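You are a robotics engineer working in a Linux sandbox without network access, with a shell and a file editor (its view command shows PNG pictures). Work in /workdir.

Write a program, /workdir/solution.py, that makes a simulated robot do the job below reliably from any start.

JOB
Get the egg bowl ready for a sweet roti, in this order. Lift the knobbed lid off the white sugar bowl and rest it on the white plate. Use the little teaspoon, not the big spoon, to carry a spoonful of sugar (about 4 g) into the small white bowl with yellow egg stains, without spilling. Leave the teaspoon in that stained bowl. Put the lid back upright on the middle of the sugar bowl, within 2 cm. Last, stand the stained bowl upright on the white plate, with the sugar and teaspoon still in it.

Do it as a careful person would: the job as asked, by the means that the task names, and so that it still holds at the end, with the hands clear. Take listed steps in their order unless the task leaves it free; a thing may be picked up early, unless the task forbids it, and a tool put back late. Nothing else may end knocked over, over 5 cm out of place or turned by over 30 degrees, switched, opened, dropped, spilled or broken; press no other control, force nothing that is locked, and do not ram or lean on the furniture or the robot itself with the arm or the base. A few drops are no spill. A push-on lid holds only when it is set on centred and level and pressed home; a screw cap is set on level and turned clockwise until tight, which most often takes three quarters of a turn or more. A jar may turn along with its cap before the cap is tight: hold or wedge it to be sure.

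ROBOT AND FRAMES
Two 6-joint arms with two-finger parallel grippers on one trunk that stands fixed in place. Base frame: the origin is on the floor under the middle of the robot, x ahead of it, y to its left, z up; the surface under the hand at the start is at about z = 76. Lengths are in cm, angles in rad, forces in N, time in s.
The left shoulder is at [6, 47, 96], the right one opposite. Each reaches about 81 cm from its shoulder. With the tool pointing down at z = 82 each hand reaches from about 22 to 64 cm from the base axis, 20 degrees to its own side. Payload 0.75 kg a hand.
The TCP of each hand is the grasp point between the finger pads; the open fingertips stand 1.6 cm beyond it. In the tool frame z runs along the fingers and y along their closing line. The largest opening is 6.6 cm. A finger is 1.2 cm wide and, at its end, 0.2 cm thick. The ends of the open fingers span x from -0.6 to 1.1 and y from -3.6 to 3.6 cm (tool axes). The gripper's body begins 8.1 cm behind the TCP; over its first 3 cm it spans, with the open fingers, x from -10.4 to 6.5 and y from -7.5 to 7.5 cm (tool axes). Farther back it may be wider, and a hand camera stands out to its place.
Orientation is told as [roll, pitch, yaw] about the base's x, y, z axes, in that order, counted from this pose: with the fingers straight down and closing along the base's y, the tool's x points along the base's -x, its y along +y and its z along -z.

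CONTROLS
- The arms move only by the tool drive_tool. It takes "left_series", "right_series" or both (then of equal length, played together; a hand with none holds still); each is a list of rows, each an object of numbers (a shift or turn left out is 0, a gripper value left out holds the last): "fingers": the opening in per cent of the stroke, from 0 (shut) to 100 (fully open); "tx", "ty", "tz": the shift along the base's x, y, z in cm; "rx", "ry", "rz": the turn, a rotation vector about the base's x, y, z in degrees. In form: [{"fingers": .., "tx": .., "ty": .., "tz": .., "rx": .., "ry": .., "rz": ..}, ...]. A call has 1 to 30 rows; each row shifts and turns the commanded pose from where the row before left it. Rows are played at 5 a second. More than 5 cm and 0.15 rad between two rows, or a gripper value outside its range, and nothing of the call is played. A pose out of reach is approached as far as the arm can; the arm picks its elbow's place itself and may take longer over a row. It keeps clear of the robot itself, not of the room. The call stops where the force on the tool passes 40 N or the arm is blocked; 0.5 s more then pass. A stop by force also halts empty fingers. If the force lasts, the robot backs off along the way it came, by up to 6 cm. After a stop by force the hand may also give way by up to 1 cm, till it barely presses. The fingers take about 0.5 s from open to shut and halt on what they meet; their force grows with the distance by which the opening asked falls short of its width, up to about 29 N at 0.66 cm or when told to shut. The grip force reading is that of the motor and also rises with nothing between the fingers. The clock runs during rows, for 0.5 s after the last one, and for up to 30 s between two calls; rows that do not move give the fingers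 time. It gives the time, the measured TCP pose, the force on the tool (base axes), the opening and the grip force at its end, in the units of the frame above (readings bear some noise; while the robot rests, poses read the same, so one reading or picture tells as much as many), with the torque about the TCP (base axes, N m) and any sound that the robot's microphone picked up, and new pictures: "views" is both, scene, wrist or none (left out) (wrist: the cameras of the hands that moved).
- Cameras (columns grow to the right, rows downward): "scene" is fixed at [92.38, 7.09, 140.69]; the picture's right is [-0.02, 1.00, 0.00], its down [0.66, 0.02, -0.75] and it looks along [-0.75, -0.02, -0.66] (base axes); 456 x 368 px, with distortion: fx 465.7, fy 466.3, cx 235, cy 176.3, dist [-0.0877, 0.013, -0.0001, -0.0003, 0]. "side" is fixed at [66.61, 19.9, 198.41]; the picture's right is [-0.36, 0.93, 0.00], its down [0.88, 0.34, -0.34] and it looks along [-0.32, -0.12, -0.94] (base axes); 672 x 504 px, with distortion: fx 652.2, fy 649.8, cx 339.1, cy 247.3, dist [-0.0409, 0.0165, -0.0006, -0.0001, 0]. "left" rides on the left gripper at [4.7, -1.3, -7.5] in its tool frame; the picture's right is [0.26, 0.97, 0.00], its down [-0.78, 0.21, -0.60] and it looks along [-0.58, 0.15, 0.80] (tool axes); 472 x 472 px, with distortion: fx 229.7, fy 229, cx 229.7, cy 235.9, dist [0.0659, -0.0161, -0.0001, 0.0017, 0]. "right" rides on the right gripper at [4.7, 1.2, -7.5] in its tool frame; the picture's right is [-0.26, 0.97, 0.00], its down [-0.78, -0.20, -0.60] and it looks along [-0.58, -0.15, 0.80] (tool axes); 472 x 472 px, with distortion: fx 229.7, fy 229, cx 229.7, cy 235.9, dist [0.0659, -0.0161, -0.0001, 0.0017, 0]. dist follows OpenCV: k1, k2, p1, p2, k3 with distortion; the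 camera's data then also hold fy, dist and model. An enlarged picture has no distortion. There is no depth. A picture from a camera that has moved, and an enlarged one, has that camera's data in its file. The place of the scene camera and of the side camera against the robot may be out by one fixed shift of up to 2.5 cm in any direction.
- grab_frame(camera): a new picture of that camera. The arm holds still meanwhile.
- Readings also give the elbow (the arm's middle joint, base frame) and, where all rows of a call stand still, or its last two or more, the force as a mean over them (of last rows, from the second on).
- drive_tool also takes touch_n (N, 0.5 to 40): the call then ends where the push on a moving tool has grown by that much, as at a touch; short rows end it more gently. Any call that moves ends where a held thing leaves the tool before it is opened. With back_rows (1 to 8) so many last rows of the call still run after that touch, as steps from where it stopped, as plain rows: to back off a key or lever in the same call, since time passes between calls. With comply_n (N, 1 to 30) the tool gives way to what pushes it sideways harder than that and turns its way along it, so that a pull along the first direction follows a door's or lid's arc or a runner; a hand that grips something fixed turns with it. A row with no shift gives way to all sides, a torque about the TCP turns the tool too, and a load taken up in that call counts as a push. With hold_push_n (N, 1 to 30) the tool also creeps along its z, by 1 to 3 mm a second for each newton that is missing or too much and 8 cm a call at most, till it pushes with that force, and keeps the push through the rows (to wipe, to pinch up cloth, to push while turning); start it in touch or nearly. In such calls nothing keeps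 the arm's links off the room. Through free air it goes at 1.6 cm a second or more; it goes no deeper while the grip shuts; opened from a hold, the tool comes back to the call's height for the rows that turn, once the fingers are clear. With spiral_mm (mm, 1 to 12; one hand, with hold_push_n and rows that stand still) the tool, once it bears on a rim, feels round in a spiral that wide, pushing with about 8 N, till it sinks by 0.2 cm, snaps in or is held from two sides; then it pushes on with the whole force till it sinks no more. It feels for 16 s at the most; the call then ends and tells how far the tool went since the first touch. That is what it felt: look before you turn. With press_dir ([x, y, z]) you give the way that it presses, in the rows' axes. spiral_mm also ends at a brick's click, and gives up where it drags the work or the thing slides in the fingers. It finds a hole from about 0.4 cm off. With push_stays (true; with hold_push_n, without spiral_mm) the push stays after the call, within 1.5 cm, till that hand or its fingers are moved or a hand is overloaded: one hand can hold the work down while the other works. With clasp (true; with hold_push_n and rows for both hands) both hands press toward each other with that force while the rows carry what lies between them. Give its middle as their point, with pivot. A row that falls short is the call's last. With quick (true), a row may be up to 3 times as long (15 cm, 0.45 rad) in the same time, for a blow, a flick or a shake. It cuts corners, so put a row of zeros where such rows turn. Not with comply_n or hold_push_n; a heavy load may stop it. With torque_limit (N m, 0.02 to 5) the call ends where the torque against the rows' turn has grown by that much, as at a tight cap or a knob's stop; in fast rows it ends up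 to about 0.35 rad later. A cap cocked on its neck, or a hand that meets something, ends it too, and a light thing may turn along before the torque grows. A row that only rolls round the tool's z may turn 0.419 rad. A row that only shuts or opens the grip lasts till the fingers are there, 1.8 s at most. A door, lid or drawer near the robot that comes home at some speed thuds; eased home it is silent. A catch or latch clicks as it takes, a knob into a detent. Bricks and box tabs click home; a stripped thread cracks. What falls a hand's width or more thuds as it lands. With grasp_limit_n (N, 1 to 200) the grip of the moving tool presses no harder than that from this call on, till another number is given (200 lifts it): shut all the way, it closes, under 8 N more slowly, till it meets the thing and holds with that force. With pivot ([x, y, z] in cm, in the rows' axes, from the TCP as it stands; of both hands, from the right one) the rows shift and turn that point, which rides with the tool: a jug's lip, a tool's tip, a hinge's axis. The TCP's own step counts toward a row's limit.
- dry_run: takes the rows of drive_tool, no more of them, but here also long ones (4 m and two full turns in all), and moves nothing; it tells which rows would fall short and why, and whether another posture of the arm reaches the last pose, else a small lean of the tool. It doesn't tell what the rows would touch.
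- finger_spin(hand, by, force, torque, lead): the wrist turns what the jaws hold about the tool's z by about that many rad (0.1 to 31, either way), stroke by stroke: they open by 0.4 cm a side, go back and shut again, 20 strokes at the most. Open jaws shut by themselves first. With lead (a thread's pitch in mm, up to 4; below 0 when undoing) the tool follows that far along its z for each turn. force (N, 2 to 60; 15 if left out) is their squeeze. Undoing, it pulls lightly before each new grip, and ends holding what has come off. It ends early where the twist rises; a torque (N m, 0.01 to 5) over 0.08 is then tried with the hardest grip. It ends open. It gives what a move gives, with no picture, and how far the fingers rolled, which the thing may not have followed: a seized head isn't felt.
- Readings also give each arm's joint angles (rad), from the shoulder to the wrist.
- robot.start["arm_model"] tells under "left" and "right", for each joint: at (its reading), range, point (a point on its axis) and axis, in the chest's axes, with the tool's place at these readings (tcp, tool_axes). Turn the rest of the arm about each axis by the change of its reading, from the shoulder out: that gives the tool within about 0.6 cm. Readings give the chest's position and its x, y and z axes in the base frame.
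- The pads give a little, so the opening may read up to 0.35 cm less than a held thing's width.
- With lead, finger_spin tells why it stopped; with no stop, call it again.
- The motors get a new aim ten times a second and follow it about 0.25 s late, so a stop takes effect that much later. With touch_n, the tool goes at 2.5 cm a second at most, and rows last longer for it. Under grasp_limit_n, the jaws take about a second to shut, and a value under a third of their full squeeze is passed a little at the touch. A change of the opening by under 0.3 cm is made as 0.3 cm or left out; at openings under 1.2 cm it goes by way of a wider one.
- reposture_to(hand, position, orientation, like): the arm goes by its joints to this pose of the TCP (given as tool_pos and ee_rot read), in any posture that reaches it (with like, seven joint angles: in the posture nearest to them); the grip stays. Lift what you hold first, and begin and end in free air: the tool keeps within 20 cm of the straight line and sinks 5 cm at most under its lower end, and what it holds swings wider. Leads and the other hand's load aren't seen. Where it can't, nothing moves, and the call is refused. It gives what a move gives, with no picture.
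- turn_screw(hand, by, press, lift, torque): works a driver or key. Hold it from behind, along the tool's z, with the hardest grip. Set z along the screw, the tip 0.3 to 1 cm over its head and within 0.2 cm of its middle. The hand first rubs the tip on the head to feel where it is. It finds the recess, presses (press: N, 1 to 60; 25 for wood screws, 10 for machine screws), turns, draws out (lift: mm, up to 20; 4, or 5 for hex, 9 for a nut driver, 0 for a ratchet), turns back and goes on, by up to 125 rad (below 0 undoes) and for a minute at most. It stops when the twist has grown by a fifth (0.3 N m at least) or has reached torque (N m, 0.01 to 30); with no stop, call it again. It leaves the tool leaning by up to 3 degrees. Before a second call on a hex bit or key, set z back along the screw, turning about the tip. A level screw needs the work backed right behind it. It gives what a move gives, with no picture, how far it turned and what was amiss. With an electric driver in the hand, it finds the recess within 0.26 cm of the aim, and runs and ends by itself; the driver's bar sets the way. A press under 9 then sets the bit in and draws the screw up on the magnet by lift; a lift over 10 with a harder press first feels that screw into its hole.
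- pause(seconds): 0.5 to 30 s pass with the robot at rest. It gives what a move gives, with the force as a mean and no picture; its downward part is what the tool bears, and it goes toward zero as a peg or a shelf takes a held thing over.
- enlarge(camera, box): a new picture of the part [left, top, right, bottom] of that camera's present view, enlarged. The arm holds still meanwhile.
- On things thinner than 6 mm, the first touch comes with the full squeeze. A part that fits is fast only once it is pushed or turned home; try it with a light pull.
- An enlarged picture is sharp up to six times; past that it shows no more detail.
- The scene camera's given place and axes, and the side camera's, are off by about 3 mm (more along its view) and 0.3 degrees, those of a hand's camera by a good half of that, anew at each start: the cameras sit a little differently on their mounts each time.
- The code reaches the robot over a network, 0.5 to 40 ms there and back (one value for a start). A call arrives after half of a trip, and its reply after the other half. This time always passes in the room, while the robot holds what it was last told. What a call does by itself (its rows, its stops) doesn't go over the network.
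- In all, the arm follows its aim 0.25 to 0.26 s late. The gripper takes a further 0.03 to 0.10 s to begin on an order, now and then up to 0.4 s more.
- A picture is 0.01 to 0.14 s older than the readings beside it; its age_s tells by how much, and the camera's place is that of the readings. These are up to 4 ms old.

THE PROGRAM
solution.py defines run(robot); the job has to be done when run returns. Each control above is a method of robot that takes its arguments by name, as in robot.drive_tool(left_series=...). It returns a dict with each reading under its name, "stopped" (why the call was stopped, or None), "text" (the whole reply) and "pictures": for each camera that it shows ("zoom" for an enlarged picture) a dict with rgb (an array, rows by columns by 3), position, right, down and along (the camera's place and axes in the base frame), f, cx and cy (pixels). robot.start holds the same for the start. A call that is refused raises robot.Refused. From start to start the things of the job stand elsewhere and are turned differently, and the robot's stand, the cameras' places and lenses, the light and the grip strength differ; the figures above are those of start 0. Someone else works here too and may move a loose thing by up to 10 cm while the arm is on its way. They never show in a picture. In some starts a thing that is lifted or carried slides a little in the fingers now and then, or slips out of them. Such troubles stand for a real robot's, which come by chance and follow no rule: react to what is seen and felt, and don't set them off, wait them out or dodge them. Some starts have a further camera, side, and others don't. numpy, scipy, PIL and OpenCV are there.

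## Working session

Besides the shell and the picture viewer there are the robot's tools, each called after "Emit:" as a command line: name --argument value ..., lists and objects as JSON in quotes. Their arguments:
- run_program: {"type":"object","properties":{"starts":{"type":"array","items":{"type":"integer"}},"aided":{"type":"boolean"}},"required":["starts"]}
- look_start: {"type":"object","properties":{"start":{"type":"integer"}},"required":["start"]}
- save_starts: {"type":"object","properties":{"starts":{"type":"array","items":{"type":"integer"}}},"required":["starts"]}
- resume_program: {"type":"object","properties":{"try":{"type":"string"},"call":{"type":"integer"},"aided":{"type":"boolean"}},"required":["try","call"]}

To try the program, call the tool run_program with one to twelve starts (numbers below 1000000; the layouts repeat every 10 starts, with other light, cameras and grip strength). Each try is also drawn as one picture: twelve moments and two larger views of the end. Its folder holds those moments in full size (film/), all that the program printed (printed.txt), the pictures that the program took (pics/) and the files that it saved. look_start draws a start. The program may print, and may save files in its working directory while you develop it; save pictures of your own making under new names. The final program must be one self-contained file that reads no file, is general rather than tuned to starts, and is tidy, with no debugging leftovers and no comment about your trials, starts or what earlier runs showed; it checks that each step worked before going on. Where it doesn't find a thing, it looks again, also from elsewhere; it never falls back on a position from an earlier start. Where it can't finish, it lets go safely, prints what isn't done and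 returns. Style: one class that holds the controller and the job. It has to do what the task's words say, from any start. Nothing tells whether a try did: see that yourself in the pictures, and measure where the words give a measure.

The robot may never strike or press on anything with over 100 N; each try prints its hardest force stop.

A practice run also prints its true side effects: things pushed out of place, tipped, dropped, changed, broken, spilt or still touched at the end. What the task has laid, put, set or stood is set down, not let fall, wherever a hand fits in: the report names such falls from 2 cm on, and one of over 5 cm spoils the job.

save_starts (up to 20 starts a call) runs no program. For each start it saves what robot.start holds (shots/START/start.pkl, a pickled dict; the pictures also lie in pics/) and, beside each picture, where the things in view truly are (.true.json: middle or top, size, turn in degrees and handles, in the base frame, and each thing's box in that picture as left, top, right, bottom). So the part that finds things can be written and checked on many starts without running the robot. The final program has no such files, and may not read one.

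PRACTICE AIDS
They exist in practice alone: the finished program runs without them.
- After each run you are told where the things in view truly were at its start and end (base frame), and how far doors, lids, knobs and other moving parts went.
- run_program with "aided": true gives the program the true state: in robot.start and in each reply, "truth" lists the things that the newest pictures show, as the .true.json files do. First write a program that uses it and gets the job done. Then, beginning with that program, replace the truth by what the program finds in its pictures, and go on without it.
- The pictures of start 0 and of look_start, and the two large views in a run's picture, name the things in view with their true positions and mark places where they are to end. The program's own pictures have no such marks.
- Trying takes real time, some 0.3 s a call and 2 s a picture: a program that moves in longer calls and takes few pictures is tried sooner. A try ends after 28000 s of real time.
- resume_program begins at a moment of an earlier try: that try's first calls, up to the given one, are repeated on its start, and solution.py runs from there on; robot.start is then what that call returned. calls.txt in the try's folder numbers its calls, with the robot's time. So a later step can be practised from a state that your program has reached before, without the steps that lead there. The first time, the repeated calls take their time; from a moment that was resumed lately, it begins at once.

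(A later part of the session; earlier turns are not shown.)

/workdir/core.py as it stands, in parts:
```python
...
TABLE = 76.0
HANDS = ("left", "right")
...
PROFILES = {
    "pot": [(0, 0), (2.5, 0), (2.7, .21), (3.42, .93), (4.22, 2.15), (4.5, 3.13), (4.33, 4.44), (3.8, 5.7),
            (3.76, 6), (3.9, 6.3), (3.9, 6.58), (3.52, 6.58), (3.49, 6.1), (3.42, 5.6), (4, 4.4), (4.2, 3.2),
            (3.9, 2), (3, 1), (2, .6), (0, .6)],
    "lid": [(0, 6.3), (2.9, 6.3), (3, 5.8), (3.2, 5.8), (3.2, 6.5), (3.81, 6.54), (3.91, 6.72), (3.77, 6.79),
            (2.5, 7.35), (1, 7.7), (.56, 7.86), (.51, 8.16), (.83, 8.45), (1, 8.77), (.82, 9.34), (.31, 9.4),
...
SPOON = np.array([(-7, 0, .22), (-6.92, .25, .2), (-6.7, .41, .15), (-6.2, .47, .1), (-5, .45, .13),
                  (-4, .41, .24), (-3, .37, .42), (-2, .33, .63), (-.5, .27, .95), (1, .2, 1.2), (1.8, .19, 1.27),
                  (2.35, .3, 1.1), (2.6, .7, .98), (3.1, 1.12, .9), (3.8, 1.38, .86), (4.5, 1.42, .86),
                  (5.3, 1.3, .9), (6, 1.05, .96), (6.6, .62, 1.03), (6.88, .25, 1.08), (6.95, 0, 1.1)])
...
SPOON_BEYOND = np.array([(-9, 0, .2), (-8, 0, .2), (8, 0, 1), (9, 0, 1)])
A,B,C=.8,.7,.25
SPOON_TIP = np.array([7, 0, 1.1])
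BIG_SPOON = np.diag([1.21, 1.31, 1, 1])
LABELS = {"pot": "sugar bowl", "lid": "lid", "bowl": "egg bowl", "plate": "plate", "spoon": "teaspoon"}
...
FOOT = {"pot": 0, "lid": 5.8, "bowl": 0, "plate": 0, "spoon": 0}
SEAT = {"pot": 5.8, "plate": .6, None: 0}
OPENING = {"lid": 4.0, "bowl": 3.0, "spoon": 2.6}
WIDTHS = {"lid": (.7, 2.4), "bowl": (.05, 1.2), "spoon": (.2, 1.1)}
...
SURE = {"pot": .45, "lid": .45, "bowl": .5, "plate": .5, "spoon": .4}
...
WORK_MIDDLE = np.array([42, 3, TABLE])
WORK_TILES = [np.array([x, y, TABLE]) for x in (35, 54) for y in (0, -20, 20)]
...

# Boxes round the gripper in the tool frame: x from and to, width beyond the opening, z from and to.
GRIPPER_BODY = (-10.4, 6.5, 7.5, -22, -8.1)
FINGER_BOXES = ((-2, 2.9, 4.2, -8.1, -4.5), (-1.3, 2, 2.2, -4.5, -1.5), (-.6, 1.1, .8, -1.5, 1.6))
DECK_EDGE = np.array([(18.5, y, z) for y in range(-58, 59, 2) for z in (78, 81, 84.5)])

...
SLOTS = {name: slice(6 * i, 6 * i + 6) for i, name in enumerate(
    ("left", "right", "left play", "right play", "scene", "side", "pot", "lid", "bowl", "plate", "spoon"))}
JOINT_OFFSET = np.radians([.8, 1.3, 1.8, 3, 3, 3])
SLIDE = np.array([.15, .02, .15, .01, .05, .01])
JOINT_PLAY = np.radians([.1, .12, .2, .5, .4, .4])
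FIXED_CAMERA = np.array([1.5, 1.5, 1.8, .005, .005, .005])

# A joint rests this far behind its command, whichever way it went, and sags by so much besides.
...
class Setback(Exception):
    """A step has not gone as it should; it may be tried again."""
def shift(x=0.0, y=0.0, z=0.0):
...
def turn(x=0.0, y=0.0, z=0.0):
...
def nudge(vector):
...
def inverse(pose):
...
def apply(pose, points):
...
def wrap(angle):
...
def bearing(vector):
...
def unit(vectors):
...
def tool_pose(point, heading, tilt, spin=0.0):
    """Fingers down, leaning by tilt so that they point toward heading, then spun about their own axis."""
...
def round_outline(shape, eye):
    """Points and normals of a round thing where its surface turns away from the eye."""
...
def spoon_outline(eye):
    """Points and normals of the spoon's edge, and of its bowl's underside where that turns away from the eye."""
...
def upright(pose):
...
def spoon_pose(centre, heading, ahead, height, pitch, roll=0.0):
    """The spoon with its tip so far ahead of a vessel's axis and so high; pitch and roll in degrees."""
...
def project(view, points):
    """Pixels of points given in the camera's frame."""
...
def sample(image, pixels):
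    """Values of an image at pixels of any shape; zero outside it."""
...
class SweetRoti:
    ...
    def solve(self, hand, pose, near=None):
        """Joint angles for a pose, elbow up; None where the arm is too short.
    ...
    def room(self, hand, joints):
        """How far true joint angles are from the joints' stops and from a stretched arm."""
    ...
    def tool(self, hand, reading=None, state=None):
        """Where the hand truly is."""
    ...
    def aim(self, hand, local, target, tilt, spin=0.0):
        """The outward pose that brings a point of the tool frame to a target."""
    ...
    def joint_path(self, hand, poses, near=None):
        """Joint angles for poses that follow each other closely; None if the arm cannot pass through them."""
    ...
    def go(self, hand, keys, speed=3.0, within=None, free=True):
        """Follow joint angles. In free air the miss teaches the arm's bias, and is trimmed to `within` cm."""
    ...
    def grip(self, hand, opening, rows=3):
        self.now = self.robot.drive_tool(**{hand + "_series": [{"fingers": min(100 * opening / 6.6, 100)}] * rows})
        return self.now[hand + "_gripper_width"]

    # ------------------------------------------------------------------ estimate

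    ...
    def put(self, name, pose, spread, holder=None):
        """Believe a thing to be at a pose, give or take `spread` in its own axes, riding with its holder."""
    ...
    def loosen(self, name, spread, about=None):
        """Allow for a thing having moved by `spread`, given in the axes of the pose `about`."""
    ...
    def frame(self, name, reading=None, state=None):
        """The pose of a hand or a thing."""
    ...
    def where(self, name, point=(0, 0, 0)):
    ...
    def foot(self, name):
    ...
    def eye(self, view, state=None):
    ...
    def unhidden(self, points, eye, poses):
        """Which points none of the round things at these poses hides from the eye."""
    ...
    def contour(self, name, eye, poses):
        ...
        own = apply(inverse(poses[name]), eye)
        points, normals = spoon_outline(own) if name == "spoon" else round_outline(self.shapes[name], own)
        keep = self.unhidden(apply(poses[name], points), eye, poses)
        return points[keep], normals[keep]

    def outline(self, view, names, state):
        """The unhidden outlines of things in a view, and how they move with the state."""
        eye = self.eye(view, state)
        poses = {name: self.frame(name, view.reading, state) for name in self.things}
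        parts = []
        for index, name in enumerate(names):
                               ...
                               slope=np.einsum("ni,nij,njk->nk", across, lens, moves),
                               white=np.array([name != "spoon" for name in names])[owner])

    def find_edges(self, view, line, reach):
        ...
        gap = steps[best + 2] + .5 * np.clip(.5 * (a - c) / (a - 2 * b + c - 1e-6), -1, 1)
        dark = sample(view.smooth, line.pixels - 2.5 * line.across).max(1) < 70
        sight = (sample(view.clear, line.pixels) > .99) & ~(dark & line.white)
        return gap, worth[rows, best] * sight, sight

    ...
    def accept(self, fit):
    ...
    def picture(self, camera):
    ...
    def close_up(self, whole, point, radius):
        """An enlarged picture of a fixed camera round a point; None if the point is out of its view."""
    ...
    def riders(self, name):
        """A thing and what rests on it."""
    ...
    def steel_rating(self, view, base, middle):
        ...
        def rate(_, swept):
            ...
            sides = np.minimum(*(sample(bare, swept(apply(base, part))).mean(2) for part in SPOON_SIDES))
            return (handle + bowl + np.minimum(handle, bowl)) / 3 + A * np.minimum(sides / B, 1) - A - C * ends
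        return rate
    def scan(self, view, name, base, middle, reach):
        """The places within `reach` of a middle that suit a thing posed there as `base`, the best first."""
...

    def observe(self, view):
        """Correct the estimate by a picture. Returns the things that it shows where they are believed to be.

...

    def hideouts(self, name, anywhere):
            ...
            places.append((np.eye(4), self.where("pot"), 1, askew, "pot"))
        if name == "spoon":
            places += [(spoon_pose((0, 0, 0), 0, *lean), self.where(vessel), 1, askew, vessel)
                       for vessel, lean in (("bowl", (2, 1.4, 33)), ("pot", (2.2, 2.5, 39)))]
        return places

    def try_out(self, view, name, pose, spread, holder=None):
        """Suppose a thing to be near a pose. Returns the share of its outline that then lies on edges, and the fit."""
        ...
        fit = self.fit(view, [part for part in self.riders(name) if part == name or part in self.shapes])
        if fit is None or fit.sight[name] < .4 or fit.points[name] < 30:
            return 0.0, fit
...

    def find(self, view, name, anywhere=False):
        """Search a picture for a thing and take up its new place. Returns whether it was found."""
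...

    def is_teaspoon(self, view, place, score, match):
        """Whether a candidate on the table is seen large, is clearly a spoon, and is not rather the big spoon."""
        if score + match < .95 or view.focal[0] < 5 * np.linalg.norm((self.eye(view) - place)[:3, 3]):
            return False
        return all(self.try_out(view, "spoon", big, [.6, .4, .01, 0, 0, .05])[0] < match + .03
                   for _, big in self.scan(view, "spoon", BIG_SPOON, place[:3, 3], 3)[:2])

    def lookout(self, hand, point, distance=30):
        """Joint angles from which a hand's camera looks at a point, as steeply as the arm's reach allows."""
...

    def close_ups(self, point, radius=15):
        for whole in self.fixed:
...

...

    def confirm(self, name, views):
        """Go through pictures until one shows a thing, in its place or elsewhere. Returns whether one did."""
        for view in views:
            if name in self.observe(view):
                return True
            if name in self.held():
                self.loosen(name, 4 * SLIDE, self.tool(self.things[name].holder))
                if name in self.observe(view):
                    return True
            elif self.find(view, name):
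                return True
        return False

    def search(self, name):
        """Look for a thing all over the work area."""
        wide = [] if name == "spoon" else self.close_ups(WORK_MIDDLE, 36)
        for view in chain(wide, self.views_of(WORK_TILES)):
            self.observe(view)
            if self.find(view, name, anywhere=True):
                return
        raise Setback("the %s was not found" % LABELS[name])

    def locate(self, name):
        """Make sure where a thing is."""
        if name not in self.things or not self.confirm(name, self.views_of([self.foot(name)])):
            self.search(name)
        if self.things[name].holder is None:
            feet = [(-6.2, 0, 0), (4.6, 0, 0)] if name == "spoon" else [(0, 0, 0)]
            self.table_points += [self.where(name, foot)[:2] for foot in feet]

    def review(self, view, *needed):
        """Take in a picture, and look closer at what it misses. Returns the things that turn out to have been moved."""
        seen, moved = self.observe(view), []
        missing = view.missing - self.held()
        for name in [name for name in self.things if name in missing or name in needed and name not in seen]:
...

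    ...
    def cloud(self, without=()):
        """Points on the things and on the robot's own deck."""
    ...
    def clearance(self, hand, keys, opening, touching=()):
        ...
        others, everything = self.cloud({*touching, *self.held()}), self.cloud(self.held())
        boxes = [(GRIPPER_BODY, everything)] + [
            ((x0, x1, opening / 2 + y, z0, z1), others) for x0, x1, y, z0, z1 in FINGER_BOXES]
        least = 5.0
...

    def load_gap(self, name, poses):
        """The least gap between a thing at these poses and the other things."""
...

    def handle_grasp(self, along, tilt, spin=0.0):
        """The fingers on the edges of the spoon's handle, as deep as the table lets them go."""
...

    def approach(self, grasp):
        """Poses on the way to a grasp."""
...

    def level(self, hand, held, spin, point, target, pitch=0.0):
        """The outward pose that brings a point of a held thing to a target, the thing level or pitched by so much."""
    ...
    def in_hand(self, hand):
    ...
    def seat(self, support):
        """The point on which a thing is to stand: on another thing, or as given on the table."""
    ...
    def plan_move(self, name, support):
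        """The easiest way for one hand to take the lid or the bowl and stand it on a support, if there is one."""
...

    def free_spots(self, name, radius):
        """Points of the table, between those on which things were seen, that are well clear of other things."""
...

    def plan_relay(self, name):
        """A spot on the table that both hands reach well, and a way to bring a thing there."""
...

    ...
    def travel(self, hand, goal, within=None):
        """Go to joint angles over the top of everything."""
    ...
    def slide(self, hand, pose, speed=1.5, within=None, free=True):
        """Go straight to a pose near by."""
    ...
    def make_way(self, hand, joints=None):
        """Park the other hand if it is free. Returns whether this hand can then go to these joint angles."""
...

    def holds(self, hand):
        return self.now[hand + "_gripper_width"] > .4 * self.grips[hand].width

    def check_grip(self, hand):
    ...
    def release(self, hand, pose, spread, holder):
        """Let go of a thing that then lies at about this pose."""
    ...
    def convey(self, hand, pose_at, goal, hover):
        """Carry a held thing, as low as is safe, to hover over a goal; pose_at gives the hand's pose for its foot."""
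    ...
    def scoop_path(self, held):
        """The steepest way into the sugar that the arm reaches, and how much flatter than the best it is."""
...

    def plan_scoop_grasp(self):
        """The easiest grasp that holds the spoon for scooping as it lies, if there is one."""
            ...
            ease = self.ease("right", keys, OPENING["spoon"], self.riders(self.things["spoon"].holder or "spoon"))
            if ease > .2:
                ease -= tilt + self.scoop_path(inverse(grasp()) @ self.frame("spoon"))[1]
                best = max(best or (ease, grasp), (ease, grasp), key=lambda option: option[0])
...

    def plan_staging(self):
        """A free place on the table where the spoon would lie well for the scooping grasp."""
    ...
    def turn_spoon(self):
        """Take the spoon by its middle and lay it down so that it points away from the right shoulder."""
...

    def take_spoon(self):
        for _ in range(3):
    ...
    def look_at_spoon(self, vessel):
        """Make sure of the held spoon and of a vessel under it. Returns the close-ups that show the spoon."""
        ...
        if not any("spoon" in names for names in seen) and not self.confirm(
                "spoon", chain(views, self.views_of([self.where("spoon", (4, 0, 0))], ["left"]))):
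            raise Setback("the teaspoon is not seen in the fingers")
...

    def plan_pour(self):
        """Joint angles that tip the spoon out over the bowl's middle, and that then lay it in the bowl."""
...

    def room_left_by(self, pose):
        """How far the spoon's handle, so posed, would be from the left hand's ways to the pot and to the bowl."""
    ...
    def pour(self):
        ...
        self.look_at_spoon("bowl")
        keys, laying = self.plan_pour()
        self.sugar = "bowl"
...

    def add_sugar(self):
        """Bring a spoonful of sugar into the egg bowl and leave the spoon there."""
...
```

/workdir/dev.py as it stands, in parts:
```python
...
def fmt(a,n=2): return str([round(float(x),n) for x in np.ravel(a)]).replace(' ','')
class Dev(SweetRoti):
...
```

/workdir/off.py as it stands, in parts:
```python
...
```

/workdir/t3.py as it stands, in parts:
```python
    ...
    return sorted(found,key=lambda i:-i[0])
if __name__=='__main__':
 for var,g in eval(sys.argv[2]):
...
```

```bash
cd /workdir && python3 - <<'E'
s=open('core.py').read()
def rep(old,new,cnt=1):
    global s
    assert s.count(old)>=1,old
    assert cnt!=1 or s.count(old)==1,old
    s=s.replace(old,new)
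def cut(a,b,new):
    global s
    i=s.index(a); j=s.index(b,i); s=s[:i]+new+s[j:]
rep("A,B,C=.8,.7,.25\n","")
rep("A * np.minimum(sides / B, 1) - A - C * ends",".8 * np.minimum(sides / .7 - 1, 0) - .25 * ends")
cut("# Boxes round the gripper","DECK_EDGE",'''# Boxes in the tool frame: x from and to, half width (for the fingers, beyond the opening), z from and to.
BODY_BOXES = ((-3, 3.2, 7.5, -11.1, -8.1), (3, 6.5, 2.6, -11.1, -6.8), (-11, -3, 3, -16, -8.1), (-3.5, 4, 4, -22, -11))
FINGER_BOXES = ((-2, 2.9, 4.2, -8.1, -4.5), (-1.3, 2, 2.2, -4.5, -1.5), (-.6, 1.1, .8, -1.5, 1.6))
''')
rep('''        boxes = [(GRIPPER_BODY, everything)] + [
''','''        boxes = [(box, everything) for box in BODY_BOXES] + [
''')
rep('''SLIDE = np.array([.15, .02, .15, .01, .05, .01])
''','''SLIDE = np.array([.15, .02, .15, .01, .05, .01])
LYING = np.array([.35, .15, 0, 0, 0, .025])
LEANING = np.array([.3, .2, .15, .08, .03, .04])
''')
rep('''        self.now = self.robot.drive_tool(**{hand + "_series": [{"fingers": min(100 * opening / 6.6, 100)}] * rows})
''','''        self.now = self.robot.drive_tool(**{hand + "_series": [{"fingers": min(100 * opening / 6.6, 100)}] * rows})
        if self.now["stopped"]:
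            self.arms[hand].command = None
''')
# sight rules
rep('''        points, normals = spoon_outline(own) if name == "spoon" else round_outline(self.shapes[name], own)
        keep = self.unhidden(apply(poses[name], points), eye, poses)
        return points[keep], normals[keep]
''','''        points, normals = spoon_outline(own) if name == "spoon" else round_outline(self.shapes[name], own)
        end_on = name == "spoon" and abs(unit(own)[0]) > .87
        keep = self.unhidden(apply(poses[name], points), eye, poses) & (not end_on)
        return points[keep], normals[keep]
''')
rep('''                               white=np.array([name != "spoon" for name in names])[owner])''',
'''                               bright=np.array([-2.5 if name != "spoon" else 4 * (name not in self.held())
                                                for name in names])[owner])''')
rep('''        """The unhidden outlines of things in a view, and how they move with the state."""''',
'''        """The unhidden outlines of things in a view, and how they move with the state.

        So many pixels outside the outline as `bright` tells, the picture is dark only if an arm is in the way.
        """''')
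rep('''        dark = sample(view.smooth, line.pixels - 2.5 * line.across).max(1) < 70
        sight = (sample(view.clear, line.pixels) > .99) & ~(dark & line.white)
''','''        dark = sample(view.smooth, line.pixels + line.bright[:, None] * line.across).max(1) < 70
        sight = (sample(view.clear, line.pixels) > .99) & ~(dark & (line.bright != 0))
''')
cut("    def observe(self, view):","    def try_out(",'''    def unsettle(self, name, times=1):
        """Allow for a held thing sliding in the fingers, and for the spoon lying a little off."""
        holder = self.things[name].holder
        if holder in HANDS:
            self.loosen(name, times * SLIDE, self.tool(holder))
        elif name == "spoon":
            self.loosen(name, times * (LEANING if holder else LYING))

    def patient_fit(self, view, names):
        """A fit in which the spoon or a held thing that matches poorly may be farther off than expected."""
        fit = self.fit(view, names)
        for name in sorted({"spoon", *self.held()} & set(names)):
            if fit and fit.points[name] > 30 and fit.match[name] < SURE[name] + .1:
                cov = self.cov.copy()
                self.unsettle(name, 3.5)
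                wider = self.fit(view, names)
                if wider and wider.points[name] > 30 and wider.match[name] > max(SURE[name], fit.match[name] + .08):
                    fit = wider
                else:
                    self.cov = cov
        return fit

    def observe(self, view):
        """Correct the estimate by a picture. Returns the things that it shows where they are believed to be.

        Those that it should show plainly, and does not, are noted as the view's `missing`.
        """
        names, view.missing = list(self.things), set()
        while names:
            fit = self.patient_fit(view, names)
            if fit is None:
                break
            astray = [name for name in names if fit.points[name] > 10 and fit.match[name] < .28]
            if not astray:
                seen = {name for name in names if fit.points[name] > 15 and fit.match[name] > SURE[name]}
                if seen:
                    self.accept(fit)
                    for name in names:
                        self.unsettle(name, fit.points[name] > 15)
                if view.camera in HANDS and any(self.things[name].holder not in HANDS for name in seen):
                    self.arms[view.camera].sighted = True
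                return seen
            view.missing |= {name for name in astray if fit.points[name] > 35}
            names = [name for name in names if name not in astray]
        return set()

    def hideouts(self, name, anywhere):
        """Where a thing may be: (its pose there, round which point, how far off, how unsure, on what)."""
        flat, askew = [.4, .4, .01, 0, 0, 0], [.4, .4, .3, .08, .08, 0]
        if name == "spoon":
            flat, askew = 2 * LYING + [0, .1, 0, 0, 0, 0], 2 * LEANING
        base = shift(z=-FOOT[name])
        if anywhere:
            return [(base, WORK_MIDDLE, 40, flat, None)]
        last = upright(self.frame(name))
        base = turn(z=bearing(last[:, 0])) @ base
        places = [(base, np.r_[last[:2, 3], TABLE], 16, flat, None)]
        if name in ("lid", "bowl"):
            places.append((shift(z=SEAT["plate"]) @ base, self.where("plate"), 2, flat, "plate"))
            places.append((shift(z=1.3) @ base, self.where("plate"), 6, askew, "plate"))
        if name == "lid":
            places.append((np.eye(4), self.where("pot"), 1, askew, "pot"))
        if name == "spoon":
            places += [(spoon_pose((0, 0, 0), 0, *LEANS[vessel]), self.where(vessel), 1, askew, vessel) for vessel in LEANS
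                       if np.linalg.norm((self.where(name, (3, 0, 0)) - self.where(vessel))[:2]) < 6]
        return places

''')
rep('''SPOON_TIP = np''','''# How the spoon leans in a vessel: (its tip beyond the vessel's axis, the tip's height, pitch in degrees).
LEANS = {"bowl": (1.4, 1.3, 38), "pot": (2.2, 2.5, 39)}
SPOON_TIP = np''')
rep('''        if fit is None or fit.sight[name] < .4 or fit.points[name] < 30:''','''        if fit is None or fit.sight[name] < .4 or fit.points[name] < (75 if name == "spoon" else 30):''')
cut("    def is_teaspoon(","    def lookout(",'''    def is_teaspoon(self, view, place, score, match):
        """Whether a candidate on the table is seen large, is clearly a spoon, and is not rather the big spoon."""
        if score < .55 or score + match < 1.15 or view.focal[0] < 5 * np.linalg.norm((self.eye(view) - place)[:3, 3]):
            return False
        return all(self.try_out(view, "spoon", big, [.6, .4, .01, 0, 0, .05])[0] < match + .03
                   for _, big in self.scan(view, "spoon", BIG_SPOON, place[:3, 3], 3)[:2])

''')
cut("    def confirm(self","    def review(",'''    def confirm(self, name, views):
        """Go through pictures until one shows a thing, in its place or elsewhere. Returns whether one did."""
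        return any(name in self.observe(view) or name not in self.held() and self.discover(view, name) for view in views)

    def discover(self, view, name, anywhere=False):
        """Find a thing in a picture. A spoon counts only if another camera then shows it there too."""
        before = dict(self.things), self.mean.copy(), self.cov.copy()
        if not self.find(view, name, anywhere):
            return False
        if name != "spoon" or any(name in self.observe(other) for other in islice(
                self.views_of([self.foot(name)], besides=view.camera), 3)):
            return True
        self.things, self.mean, self.cov = before
        return False

    def search(self, name):
        """Look for a thing all over the work area."""
        wide = [] if name == "spoon" else self.close_ups(WORK_MIDDLE, 36)
        for view in chain(wide, self.views_of(WORK_TILES)):
            self.observe(view)
            if self.discover(view, name, anywhere=True):
                return
        raise Setback("the %s was not found" % LABELS[name])

    def locate(self, name):
        """Make sure where a thing is, and note that there is table under it."""
        if name not in self.things or not self.confirm(name, self.views_of([self.foot(name)])):
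            self.search(name)
        if self.things[name].holder is None:
            feet = [(-6.2, 0, 0), (4.2, 0, 0)] if name == "spoon" else [
                apply(turn(z=angle), (.8 * PROFILES[name][1][0], 0, 0)) for angle in np.arange(8) * np.pi / 4]
            self.table_points += list(self.where(name, feet)[:, :2])

''')
cut("    def close_ups(self","    def confirm(",'''    def close_ups(self, point, radius=15, besides=None):
        for whole in self.fixed:
            view = whole.camera != besides and self.close_up(whole, point, radius)
            if view:
                yield view

    def views_of(self, points, besides=None):
        """Pictures of places from wherever they can be had: the fixed cameras, then the free hands."""
        for point in points:
            yield from self.close_ups(point, 17, besides)
        for point in points if len(points) > 1 else points[0] + np.array([(0, 0, 0), (-3, 10, 0), (-3, -10, 0)]):
            for hand in sorted(HANDS, key=lambda hand: np.linalg.norm(point - self.arms[hand].shoulder)):
                joints = self.lookout(hand, point)
                if hand not in (*self.grips, besides) and joints is not None and self.make_way(hand, joints):
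                    self.travel(hand, joints)
                    yield self.picture(hand)

''')
rep('''self.views_of([self.where("spoon", (4, 0, 0))], ["left"])''','''self.views_of([self.where("spoon", (4, 0, 0))])''')
# touch-down
rep('''        if name == "spoon":
            self.slide(hand, shift(z=-.2) @ grasp(), .6, free=False)
        else:
''','''        if name == "spoon" and self.things[name].holder is None:
            self.touch_down(hand, grasp())
        else:
''')
rep('''    def holds(self, hand):''','''    def touch_down(self, hand, pose):
        """Feel for the table with the fingertips, near a pose that should touch it, and ease them off it again."""
        self.slide(hand, shift(z=1) @ pose, 1.0)
        felt = []
        for height in np.arange(.55, -.8, -.22):
            self.slide(hand, shift(z=height) @ pose, .5, free=False)
            felt.append((self.now[hand + "_wrist_force"][2], self.tool(hand)[2, 3] - pose[2, 3] - height))
            push, lag = np.subtract(felt[-1], np.min(felt, axis=0))
            if push / 5 + lag / .15 > 2:
                break
        self.slide(hand, shift(z=height + felt[-1][1] + .08) @ pose, .5, free=False)

    def holds(self, hand):''')
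cut("    def plan_pour(self):","    def room_left_by(",'''    def tipped(self, pitch, roll, back, height):
        """The outward pose that holds the spoon so pitched and rolled, in degrees, over the egg bowl's middle.

        What lies over the middle, at that height, is the point so far back from the spoon's tip.
        """
        held = self.in_hand("right")
        up = held[:3, :3] @ (turn(y=np.radians(pitch)) @ turn(x=np.radians(roll)))[2, :3]
        return self.aim("right", apply(held, SPOON_TIP - [back, 0, 0]), self.where("bowl") + [0, 0, height],
                        np.arccos(-up[2]), np.arctan2(-up[1], -up[0]))

    def laying(self, roll):
        return [self.tipped(44, roll, 1, height) for height in (3, 2)]

    def plan_pour(self):
        """Joint angles that tip the spoon out over the bowl's middle, and the roll at which to lay it in the bowl."""
        best = None
        for side, lead, roll in product((-1, 1), (2, 1.3, .8), (30, 45, 60, 75)):
            tipping = [self.tipped(40 * part, 78 * side * part ** lead, 2.3, 4.5 + 4.5 * (1 - part) ** 1.6)
                       for part in np.linspace(.1, 1, 10)]
            laying = self.laying(side * roll)
            keys = self.joint_path("right", tipping + laying, self.joints("right"))
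            ease = self.ease("right", keys and keys[2::3], 1, ["bowl"])
            if ease > 0:
                ease += .1 * self.room_left_by(laying[-1] @ self.in_hand("right")) - .002 * roll + .02 * lead
                if best is None or ease > best[0]:
                    best = ease, keys[:10], side * roll
        if best is None:
            raise Setback("the egg bowl is out of reach")
        return best[1:]

''')
cut("        keys, laying = self.plan_pour()","    def add_sugar(",'''        keys, roll = self.plan_pour()
        self.sugar = "bowl"
        self.go("right", keys, 1.8)
        self.check_grip("right")
        self.lay_spoon(roll)

    def lay_spoon(self, roll):
        self.look_at_spoon("bowl")
        above, down = self.keys("right", self.laying(roll))
        self.go("right", [above], 2, .2)
        self.go("right", [down], .6, free=False)
        heading = bearing(self.frame("spoon")[:, 0])
        self.release("right", spoon_pose(self.where("bowl"), heading, *LEANS["bowl"]), 2.5 * LEANING, "bowl")

''')
open('core.py','w').write(s)
E
cat > mc.py <<'E'
"""offline planning Monte-Carlo"""
from off import *
import sys
LAY={0:((43,-15),(49,-1.9),(35,.5),59,(38.9,25.7)),1:((48,-10),(54,3.1),(38.1,-.5),75,(45.2,27.2)),2:((43,-15),(49,-1.9),(33.5,-11.4),86,(36.1,25.2)),3:((43,-15),(49,-1.9),(32.7,-1.9),-124,(41.7,22)),4:((43,-20),(49,-6.9),(34.7,-15.9),-94,(35.1,12.2)),5:((43,-10),(49,3.1),(33.3,8.3),85,(39.5,32.4)),6:((43,-15),(49,-1.9),(32.3,-.3),86,(41.3,22.6)),7:((43,-15),(49,-1.9),(33.2,-2.1),125,(40,20.4)),8:((43,-15),(49,-1.9),(32.2,-8.3),-60,(40.7,16.3)),9:((43,-15),(49,-1.9),(33.6,-1.9),121,(36.8,21.5))}
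class Stop(Exception): pass
def world(n,rng=None,which=None):
    pot,bowl,sp,yaw,plate=LAY[n]; P={'pot':np.array(pot,float),'bowl':np.array(bowl,float),'plate':np.array(plate,float),'spoon':np.array(sp,float)}
    j=offline(None,0); j.log=lambda *a:None
    def place():
        for k in ('bowl','pot','plate'): j.put(k,shift(*P[k],TABLE),np.zeros(6))
        j.put('spoon',shift(*P['spoon'],TABLE)@turn(z=np.radians(yaw)),np.zeros(6)); j.put('lid',j.frame('pot'),np.zeros(6),'pot')
    d=np.zeros(2)
    if which:
        edge=pot[0]-14; P0=P[which].copy(); big=apply(shift(pot[0]+12.4,pot[1]+6.2,TABLE)@turn(z=.47),[(u,0,0) for u in range(-8,9)])[:,:2]; pan=np.array(pot)+[23,22.4]
        for _ in range(500):
            a=rng.uniform(0,6.283); d=rng.uniform(4,10)*np.array([np.cos(a),np.sin(a)]); P[which]=P0+d; place()
            pts=apply(j.frame(which),j.surfaces[which])[:,:2]
            if cKDTree(j.cloud(j.riders(which))[:,:2]).query(pts)[0].min()>1 and cKDTree(big).query(pts)[0].min()>2 and np.linalg.norm(pts-pan,axis=1).min()>10 and pts[pts[:,0].argmin(),0]>edge-(3 if which=='plate' else .5) and pts[:,1].min()>pot[1]-14: break
    place()
    j.confirm=lambda *a:True
    for k in ('bowl','pot','plate','spoon'): j.locate(k)
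    return j,d
def trial(j):
    o=[]
    def mv(name,sup):
        p=j.plan_move(name,sup)
        if p: o.append('%s>%s:%s'%(name[0],sup[:2],p[0][0]))
        else:
            p,spot=j.plan_relay(name); j.put(name,shift(*spot-[0,0,FOOT[name]]),np.zeros(6)); q=j.plan_move(name,sup)
            if not q: raise Setback('relay fails for '+name)
            o.append('%s>%s:%s+%s'%(name[0],sup[:2],p[0][0],q[0][0]))
        j.put(name,shift(*j.seat(sup)-[0,0,FOOT[name]]),np.zeros(6),sup)
    try:
        mv('lid','plate')
        g=j.plan_scoop_grasp()
        if not g:
            goal=j.plan_staging()
            def pick(hand,name,grasp,spin): o.append('turn:%s%.1f %s'%(hand[0],grasp.args[1],fmt([*goal[:2,3],np.degrees(bearing(goal[:,0]))],0))); raise Stop
            j.pick=pick
            try: j.turn_spoon()
            except Stop: pass
            j.put('spoon',goal,np.zeros(6)); g=j.plan_scoop_grasp()
        held=inverse(g())@j.frame('spoon'); j.in_hand=lambda h:held; j.grips['right']=SimpleNamespace(name='spoon')
        path,fl=j.scoop_path(held); o.append('tilt%d flat%.2f'%(round(np.degrees(g.args[1])),fl))
        if path is None: raise Setback('no scoop')
        b=j.where('bowl'); hd=j.heading('right',b)
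        q=j.solve('right',j.level('right',held,0,SPOON_TIP,b+apply(turn(z=hd),(2.3,0,9)))); j.joints=lambda h:q
        keys,roll=j.plan_pour(); o.append('roll%d room%.2f'%(roll,min(j.room('right',k) for k in keys)))
        sp=j.laying(roll)[-1]@held; del j.joints; j.grips={}
        j.put('spoon',spoon_pose(b,bearing(sp[:,0]),*LEANS['bowl']),np.zeros(6),'bowl')
        mv('lid','pot'); mv('bowl','plate')
    except Setback as e: o.append('FAIL '+str(e))
    return ' '.join(o)
if __name__=='__main__':
    if len(sys.argv)==1:
        for n in range(10): t=time.time(); print(n,trial(world(n)[0]),'%.0fs'%(time.time()-t),flush=True)
    else:
        rng=np.random.default_rng(int(sys.argv[3]) if len(sys.argv)>3 else 0)
        for which in sys.argv[1].split(','):
            for i in range(int(sys.argv[2])):
                j,d=world(i%10,rng,which); r=trial(j)
                if 'FAIL' in r or '+' in r or 'flat0.00' not in r: print(which,i%10,fmt(d,0),r,flush=True)
E
python3 mc.py
```

```text
0 l>pl:l tilt42 flat0.00 roll-30 room0.65 l>po:l b>pl:l 1s
1 l>pl:l tilt42 flat0.00 roll-60 room0.42 l>po:l b>pl:l 1s
2 l>pl:l tilt42 flat0.00 roll-30 room0.65 l>po:l b>pl:l 1s
3 l>pl:l turn:l0.0 [34.0,-2.0,72.0] tilt42 flat0.00 roll-30 room0.65 l>po:l b>pl:l 1s
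4 l>pl:r turn:r0.3 [36.0,-9.0,66.0] tilt42 flat0.00 roll-30 room0.74 l>po:r b>pl:r 2s
5 l>pl:l tilt42 flat0.00 roll-45 room0.54 l>po:l b>pl:l 1s
6 l>pl:l tilt42 flat0.00 roll-30 room0.65 l>po:l b>pl:l 1s
7 l>pl:l turn:r0.3 [36.0,2.0,73.0] tilt42 flat0.00 roll-30 room0.65 l>po:l b>pl:l 1s
8 l>pl:l turn:r0.0 [34.0,-4.0,70.0] tilt42 flat0.00 roll-30 room0.65 l>po:l b>pl:l 1s
9 l>pl:l turn:r0.3 [36.0,2.0,73.0] tilt42 flat0.00 roll-30 room0.65 l>po:l b>pl:l 1s
```

```bash
cd /workdir && (OMP_NUM_THREADS=1 timeout 500 python3 mc.py spoon,plate 50 > /tmp/a.txt 2>&1 & OMP_NUM_THREADS=1 timeout 500 python3 mc.py bowl,pot 50 > /tmp/b.txt 2>&1; wait); cat /tmp/a.txt /tmp/b.txt | cut -c1-150
```

```text
spoon 5 [5.0,-5.0] l>pl:l FAIL the teaspoon is out of reach
spoon 7 [5.0,1.0] l>pl:l FAIL the teaspoon is out of reach
spoon 0 [8.0,5.0] l>pl:l FAIL there is no room to turn the teaspoon round
spoon 0 [8.0,2.0] l>pl:l FAIL there is no room to turn the teaspoon round
spoon 4 [2.0,-4.0] l>pl:r FAIL the teaspoon is out of reach
spoon 6 [7.0,-2.0] l>pl:l FAIL the teaspoon is out of reach
spoon 9 [6.0,-2.0] l>pl:l FAIL the teaspoon is out of reach
spoon 1 [6.0,0.0] l>pl:l FAIL the teaspoon is out of reach
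spoon 3 [4.0,-2.0] l>pl:l FAIL the teaspoon is out of reach
spoon 4 [1.0,-6.0] l>pl:r FAIL the teaspoon is out of reach
spoon 6 [5.0,-5.0] l>pl:l FAIL the teaspoon is out of reach
spoon 9 [4.0,2.0] l>pl:l FAIL the teaspoon is out of reach
spoon 1 [6.0,4.0] l>pl:l FAIL the teaspoon is out of reach
spoon 9 [6.0,-0.0] l>pl:l FAIL the teaspoon is out of reach
plate 7 [-2.0,-9.0] l>pl:r FAIL there is no room to turn the teaspoon round
bowl 4 [-8.0,3.0] l>pl:r FAIL there is no room to turn the teaspoon round
bowl 9 [-7.0,0.0] l>pl:l FAIL the teaspoon is out of reach
bowl 4 [-8.0,5.0] l>pl:r FAIL there is no room to turn the teaspoon round
bowl 4 [-5.0,-1.0] l>pl:r FAIL the teaspoon is out of reach
bowl 6 [-9.0,-0.0] l>pl:l FAIL the teaspoon is out of reach
bowl 9 [-6.0,1.0] l>pl:l FAIL the teaspoon is out of reach
bowl 4 [-5.0,1.0] l>pl:r FAIL the teaspoon is out of reach
bowl 5 [-6.0,2.0] l>pl:l FAIL the teaspoon is out of reach
bowl 7 [-5.0,4.0] l>pl:l FAIL the teaspoon is out of reach
bowl 3 [-6.0,1.0] l>pl:l FAIL the teaspoon is out of reach
bowl 4 [-7.0,1.0] l>pl:r FAIL there is no room to turn the teaspoon round
pot 0 [-5.0,6.0] l>pl:l FAIL the teaspoon is out of reach
pot 2 [8.0,-6.0] l>pl:r+l tilt42 flat0.00 roll-30 room0.65 l>po:l+r b>pl:l
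pot 0 [-1.0,-9.0] l>pl:r+l tilt42 flat0.00 roll-30 room0.65 l>po:l+r b>pl:l
pot 2 [5.0,-4.0] l>pl:r+l tilt42 flat0.00 roll-30 room0.65 l>po:l+r b>pl:l
pot 3 [0.0,-7.0] l>pl:r+l turn:l0.0 [33.0,-2.0,74.0] tilt42 flat0.00 roll-30 room0.65 l>po:l+r b>pl:l
pot 4 [-2.0,-6.0] l>pl:r FAIL the teaspoon is out of reach
pot 2 [7.0,-4.0] l>pl:r+l tilt42 flat0.00 roll-30 room0.65 l>po:l+r b>pl:l
pot 0 [1.0,-7.0] l>pl:r+l tilt42 flat0.00 roll-30 room0.65 l>po:l+r b>pl:l
pot 1 [-4.0,4.0] l>pl:l FAIL the teaspoon is out of reach
pot 2 [-3.0,-5.0] l>pl:l FAIL the teaspoon is out of reach
pot 6 [5.0,-4.0] l>pl:r+l tilt42 flat0.00 roll-30 room0.65 l>po:l+r b>pl:l
```

```bash
cd /workdir && cat > t10.py <<'E'
from dev import *
D=[d for d in pickle.load(open('runs/019_start6/grip.pkl','rb')) if d[0]=='scene']
W=[(1.6,.3,-.4,1.0),(-1,1.2,-.9,1.5),(-3,2.1,-1.4,2),(-4.5,3.2,-1.7,2.3),(-8.1,3.4,-2,2.6)]
ims=[]
for k in (1,3,5,6,0,2):
    cam,placed,f,c,im,T=D[k]
    im=(255*(im[...,::-1]/255.)**.5).astype(np.uint8); v=SimpleNamespace(focal=f,centre=c,dist=np.zeros(5)); E=inverse(shift(0,0,-2.3)@placed)@T
    m=project(v,apply(E,(0,0,-3.5))); A=np.array([[3,0,300-3*m[0]],[0,3,300-3*m[1]]]); im=cv2.warpAffine(im,A,(600,600),flags=cv2.INTER_CUBIC)
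    P=lambda p:(project(v,apply(E,p))@A[:,:2].T+A[:,2]).round().astype(np.int32)
    for s in (-1,1):
        for z,y,x0,x1 in W: cv2.polylines(im,[P([(x0,s*1.3,z),(x1,s*1.3,z),(x1,s*(1.3+y),z),(x0,s*(1.3+y),z)])],True,(0,0,255) if s>0 else (0,200,0),1,cv2.LINE_AA)
    ims.append(im)
cv2.imwrite('pics/a.png',np.vstack([np.hstack(ims[i:i+3]) for i in (0,3)]))
E
python3 t10.py
```

```text
(no output)
```

View /workdir/pics/a.png

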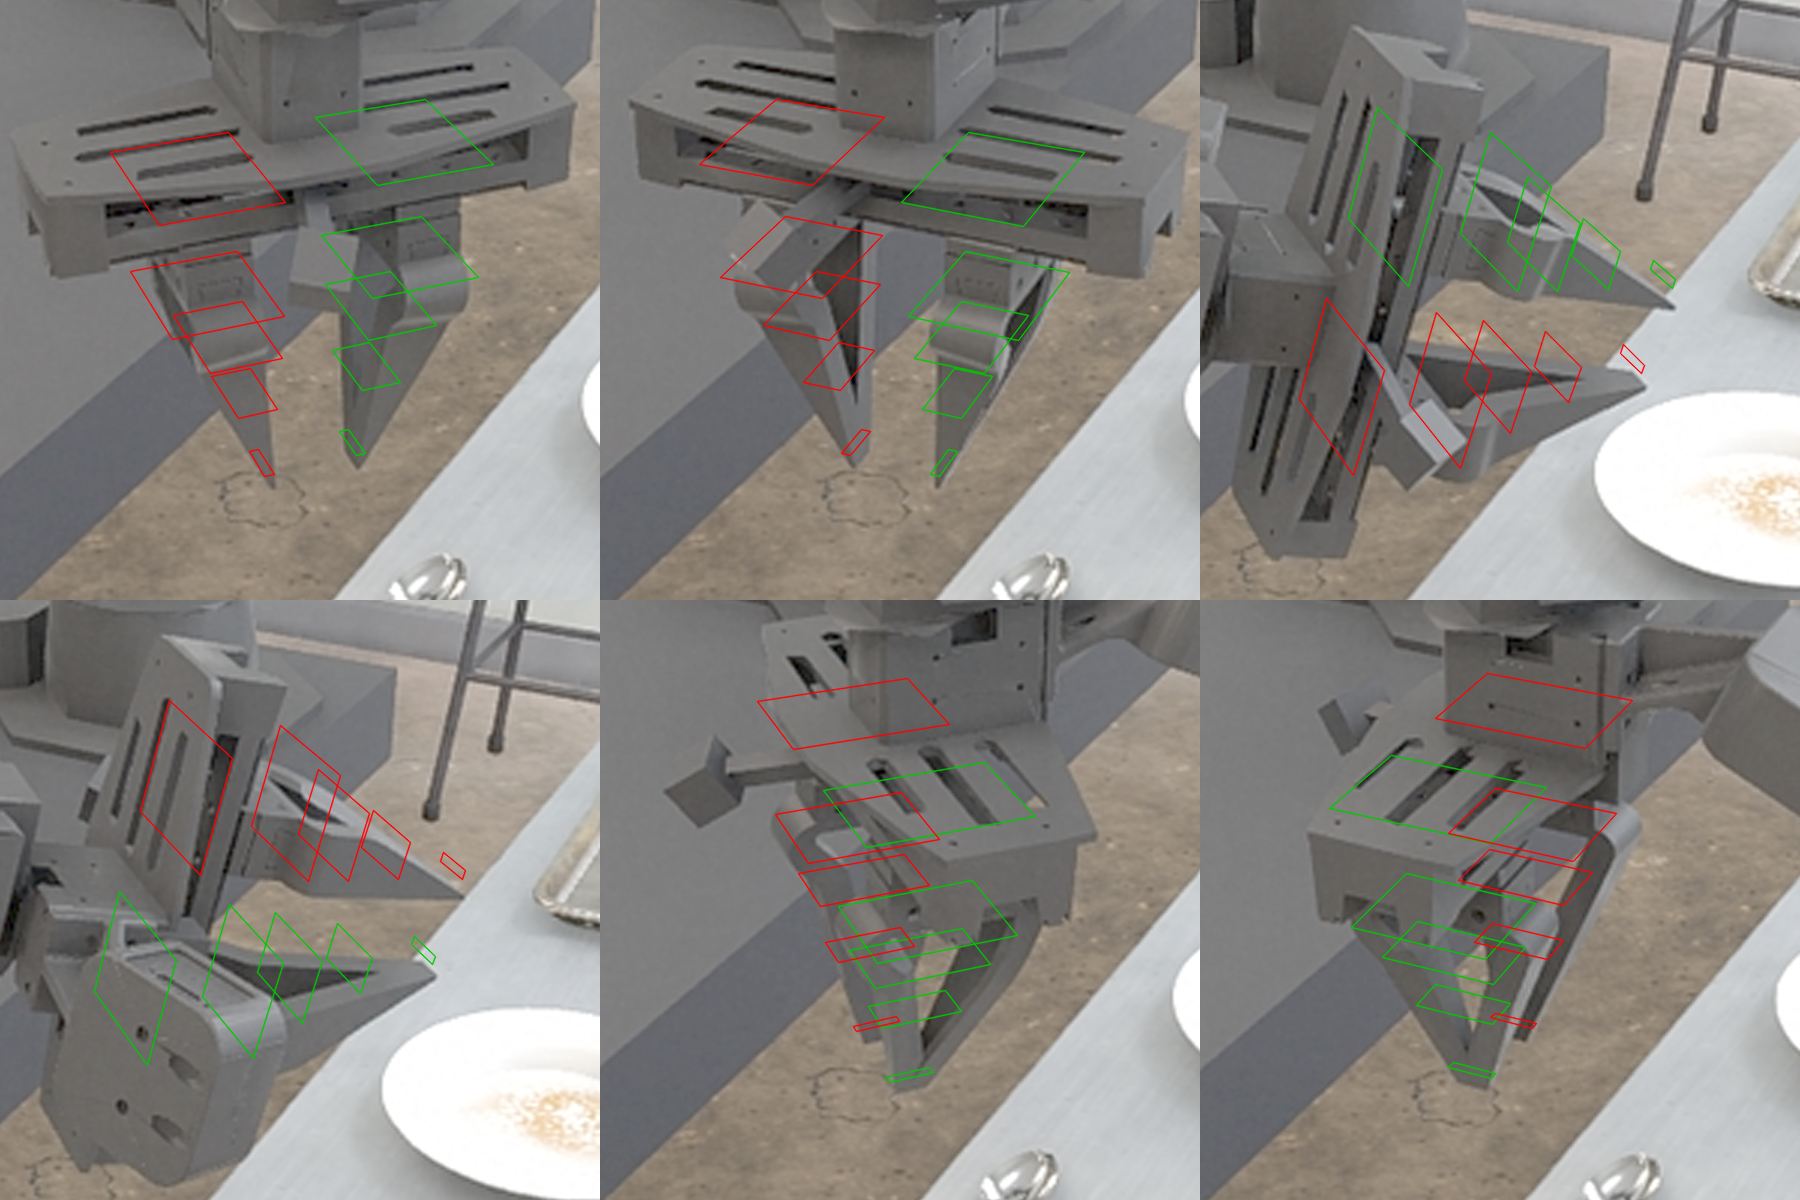

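```bash
cd /workdir && cat > ed.py <<'E'
s=open('/workdir/core.py').read()
def rep(old,new,cnt=1):
    global s
    assert s.count(old)>=1,old
    assert cnt!=1 or s.count(old)==1,old
    s=s.replace(old,new)
def cut(a,b,new):
    global s
    assert s.count(a)==1,a
    i=s.index(a); j=s.index(b,i); s=s[:i]+new+s[j:]
def save(): open('/workdir/core.py','w').write(s)
E
python3 - <<'E'
from ed import *
cut("FINGER_BOXES =","DECK_EDGE",'''FINGER_BOXES = ((-3.2, 3.4, 3.2, -8.1, -4), (-2.4, 2.8, 2.4, -4, -2.5), (-1.7, 2.1, 1.8, -2.5, -1),
                (-1.1, 1.5, 1.2, -1, .4), (-.6, 1.1, .7, .4, 1.6))
''')
rep('"spoon": 2.6}','"spoon": 2.0}')
cut("    def handle_grasp(","    def approach(",'''    def handle_grasp(self, along, tilt, spin=0.0, lean=0.0):
        """The fingers on the edges of the spoon's handle, as deep as the table lets them go."""
        height = np.interp(along, SPOON[:, 0], SPOON[:, 2])
        pose = shift(along, 0, height) @ turn(x=lean) @ tool_pose((0, 0, 0), 0, tilt, spin) @ shift(-.27, 0, -1.2)
        tips = [(x, side * (OPENING["spoon"] / 2 + .2), 1.55) for x in (.8, -.23) for side in (-1, 1)]
        return self.frame("spoon") @ pose @ shift(z=apply(pose, tips)[:, 2].min() / -pose[2, 2])

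''')
cut("    def free_spots(","    def plan_relay(",'''    def on_table(self, point):
        """Whether a point lies between those on which things were seen to stand."""
        return cv2.pointPolygonTest(cv2.convexHull(np.array(self.table_points, np.float32)), point[:2], True) > -.7

    def free_spots(self, name, radius):
        """Points of the table that are well clear of the other things."""
        tree = cKDTree(self.cloud(self.riders(name))[:, :2])
        spots = (np.array([x, y, TABLE]) for x, y in product(np.arange(24, 62, 1.5), np.arange(-36, 40, 1.5)))
        return [spot for spot in spots if self.on_table(spot) and tree.query(spot[:2])[0] > radius]

''')
cut("    def plan_staging(self):","    def take_spoon(",'''    def lies_well(self, pose):
        """Whether the spoon at this pose would be on the table, clear of things, and ready for the scooping grasp."""
        if not all(map(self.on_table, apply(pose, [(-4, 0, 0), (4.5, 0, 0)]))) or self.load_gap("spoon", [pose]) < 1.4:
            return False
        thing = self.things["spoon"]
        self.things["spoon"] = SimpleNamespace(holder=None, pose=pose @ inverse(nudge(self.mean[SLOTS["spoon"]])))
        grasp = self.plan_scoop_grasp(.3)
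        self.things["spoon"] = thing
        return grasp is not None

    def plan_turn(self, goal):
        """The easiest way for a hand to take the spoon and lay it at a goal, if there is one."""
        start, best = self.frame("spoon"), None
        angle = wrap(bearing(goal[:, 0]) - bearing(start[:, 0]))
        for along, lean in ((-.6, 0), (-2.8, 0), (-.6, .2), (-.6, -.2), (-.6, .4), (-.6, -.4), (-5, 0)):
            for hand, tilt, spin, swing in product(HANDS, (0, .3, -.3, .55, -.55), (0, np.pi),
                                                   (angle, angle - 2 * np.pi * np.sign(angle))):
                grasp = partial(self.handle_grasp, along, tilt, spin, lean)
                local = inverse(start) @ grasp()
                turning = [shift(*start[:3, 3] + part * (goal - start)[:3, 3] + [0, 0, 3])
                           @ turn(z=bearing(start[:, 0]) + part * swing) @ local for part in np.linspace(0, 1, 14)]
                keys = self.joint_path(hand, self.approach(grasp()) + turning + [goal @ local])
                ease = self.ease(hand, keys and keys[:4] + keys[-1:], OPENING["spoon"], ["spoon"])
                cost = .2 * abs(tilt) + .02 * abs(swing)
                if ease > .12 and (best is None or ease - cost > best[0]):
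                    best = ease - cost, hand, grasp, spin, swing
            if best:
                return best[1:]
        return None

    def plan_staging(self):
        """The nearest place where the spoon would lie well and to which a hand can bring it, and how."""
        places = sorted(product(self.free_spots("spoon", 1.5), (.25, .6, .9, -.25, -.6, -.9, 1.2)),
                        key=lambda place: np.linalg.norm(place[0] - self.where("spoon")) + 4 * abs(place[1]))
        poses = (shift(*spot) @ turn(z=self.heading("right", spot) + swing) for spot, swing in places)
        for goal in islice(filter(self.lies_well, poses), 0, 20, 4):
            plan = self.plan_turn(goal)
            if plan:
                return (goal, *plan)
        raise Setback("there is no room to turn the teaspoon round")

    def turn_spoon(self):
        """Take the spoon by its middle and lay it down so that it points away from the right shoulder."""
        goal, hand, grasp, spin, swing = self.plan_staging()
        self.pick(hand, "spoon", grasp, spin)
        first = bearing(self.frame("spoon")[:, 0])

        def pose_at(point, part):
            return shift(*point) @ turn(z=first + part * swing) @ inverse(self.in_hand(hand))

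        self.convey(hand, pose_at, goal[:3, 3], 1.2)
        self.observe(self.picture(hand))
        self.slide(hand, pose_at(goal[:3, 3] + [0, 0, .8], 1), 1.0, .2)
        self.slide(hand, pose_at(goal[:3, 3] - [0, 0, .1], 1), .5, free=False)
        pose = upright(self.frame("spoon"))
        pose[2, 3] = TABLE
        self.release(hand, pose, 2 * LYING, None)

''')
rep("def plan_scoop_grasp(self):","def plan_scoop_grasp(self, least=.2):")
rep("            if ease > .2:\n                ease -= tilt","            if ease > least:\n                ease -= tilt")
save()
E
python3 - <<'E'
s=open('/workdir/mc.py').read()
i=s.index("            goal=j.plan_staging()"); k=s.index("            j.put('spoon',goal")
s=s[:i]+"            goal,hand,grasp,*_=j.plan_staging(); o.append('turn:%s%s %s'%(hand[0],fmt(grasp.args,1),fmt([*goal[:2,3],np.degrees(bearing(goal[:,0]))],0)))\n"+s[k:]
s=s.replace("if 'FAIL' in r or '+' in r or 'flat0.00' not in r: print(which,i%10,fmt(d,0),r,flush=True)","if 'FAIL' in r or 'flat0.00' not in r or time.time()-t>8: print(which,i%10,fmt(d,0),r,'%.0fs'%(time.time()-t),flush=True)").replace("j,d=world(i%10,rng,which);","j,d=world(i%10,rng,which); t=time.time();")
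open('/workdir/mc.py','w').write(s)
E
python3 mc.py;  (OMP_NUM_THREADS=1 timeout 500 python3 mc.py spoon,plate 50 > /tmp/a.txt 2>&1 & OMP_NUM_THREADS=1 timeout 500 python3 mc.py bowl,pot 50 > /tmp/b.txt 2>&1; wait); cat /tmp/a.txt /tmp/b.txt | cut -c1-150
```

```text
0 l>pl:l tilt42 flat0.00 roll-30 room0.65 l>po:l b>pl:l 1s
1 l>pl:l tilt42 flat0.00 roll-60 room0.42 l>po:l b>pl:l 1s
2 l>pl:l tilt42 flat0.00 roll-30 room0.65 l>po:l b>pl:l 1s
3 l>pl:l turn:l[-0.6,0.0,0.0,0.0] [33.0,-2.0,74.0] tilt42 flat0.00 roll-30 room0.65 l>po:l b>pl:l 1s
4 l>pl:r turn:r[-2.8,0.6,0.0,0.0] [36.0,-16.0,60.0] tilt48 flat0.00 roll-30 room0.77 l>po:r b>pl:r 2s
5 l>pl:l tilt42 flat0.00 roll-45 room0.54 l>po:l b>pl:l 1s
6 l>pl:l tilt42 flat0.00 roll-30 room0.65 l>po:l b>pl:l 1s
7 l>pl:l turn:r[-0.6,0.3,0.0,0.0] [34.0,0.0,73.0] tilt42 flat0.00 roll-30 room0.65 l>po:l b>pl:l 1s
8 l>pl:l turn:r[-0.6,0.0,0.0,0.0] [34.0,-6.0,70.0] tilt42 flat0.00 roll-30 room0.65 l>po:l b>pl:l 1s
9 l>pl:l turn:r[-0.6,0.3,0.0,0.0] [34.0,2.0,74.0] tilt42 flat0.00 roll-30 room0.65 l>po:l b>pl:l 1s
spoon 0 [8.0,2.0] l>pl:l FAIL there is no room to turn the teaspoon round 7s
spoon 3 [4.0,-2.0] l>pl:l FAIL there is no room to turn the teaspoon round 5s
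bowl 4 [-8.0,3.0] l>pl:r FAIL there is no room to turn the teaspoon round 7s
bowl 3 [-6.0,1.0] l>pl:l FAIL there is no room to turn the teaspoon round 6s
```

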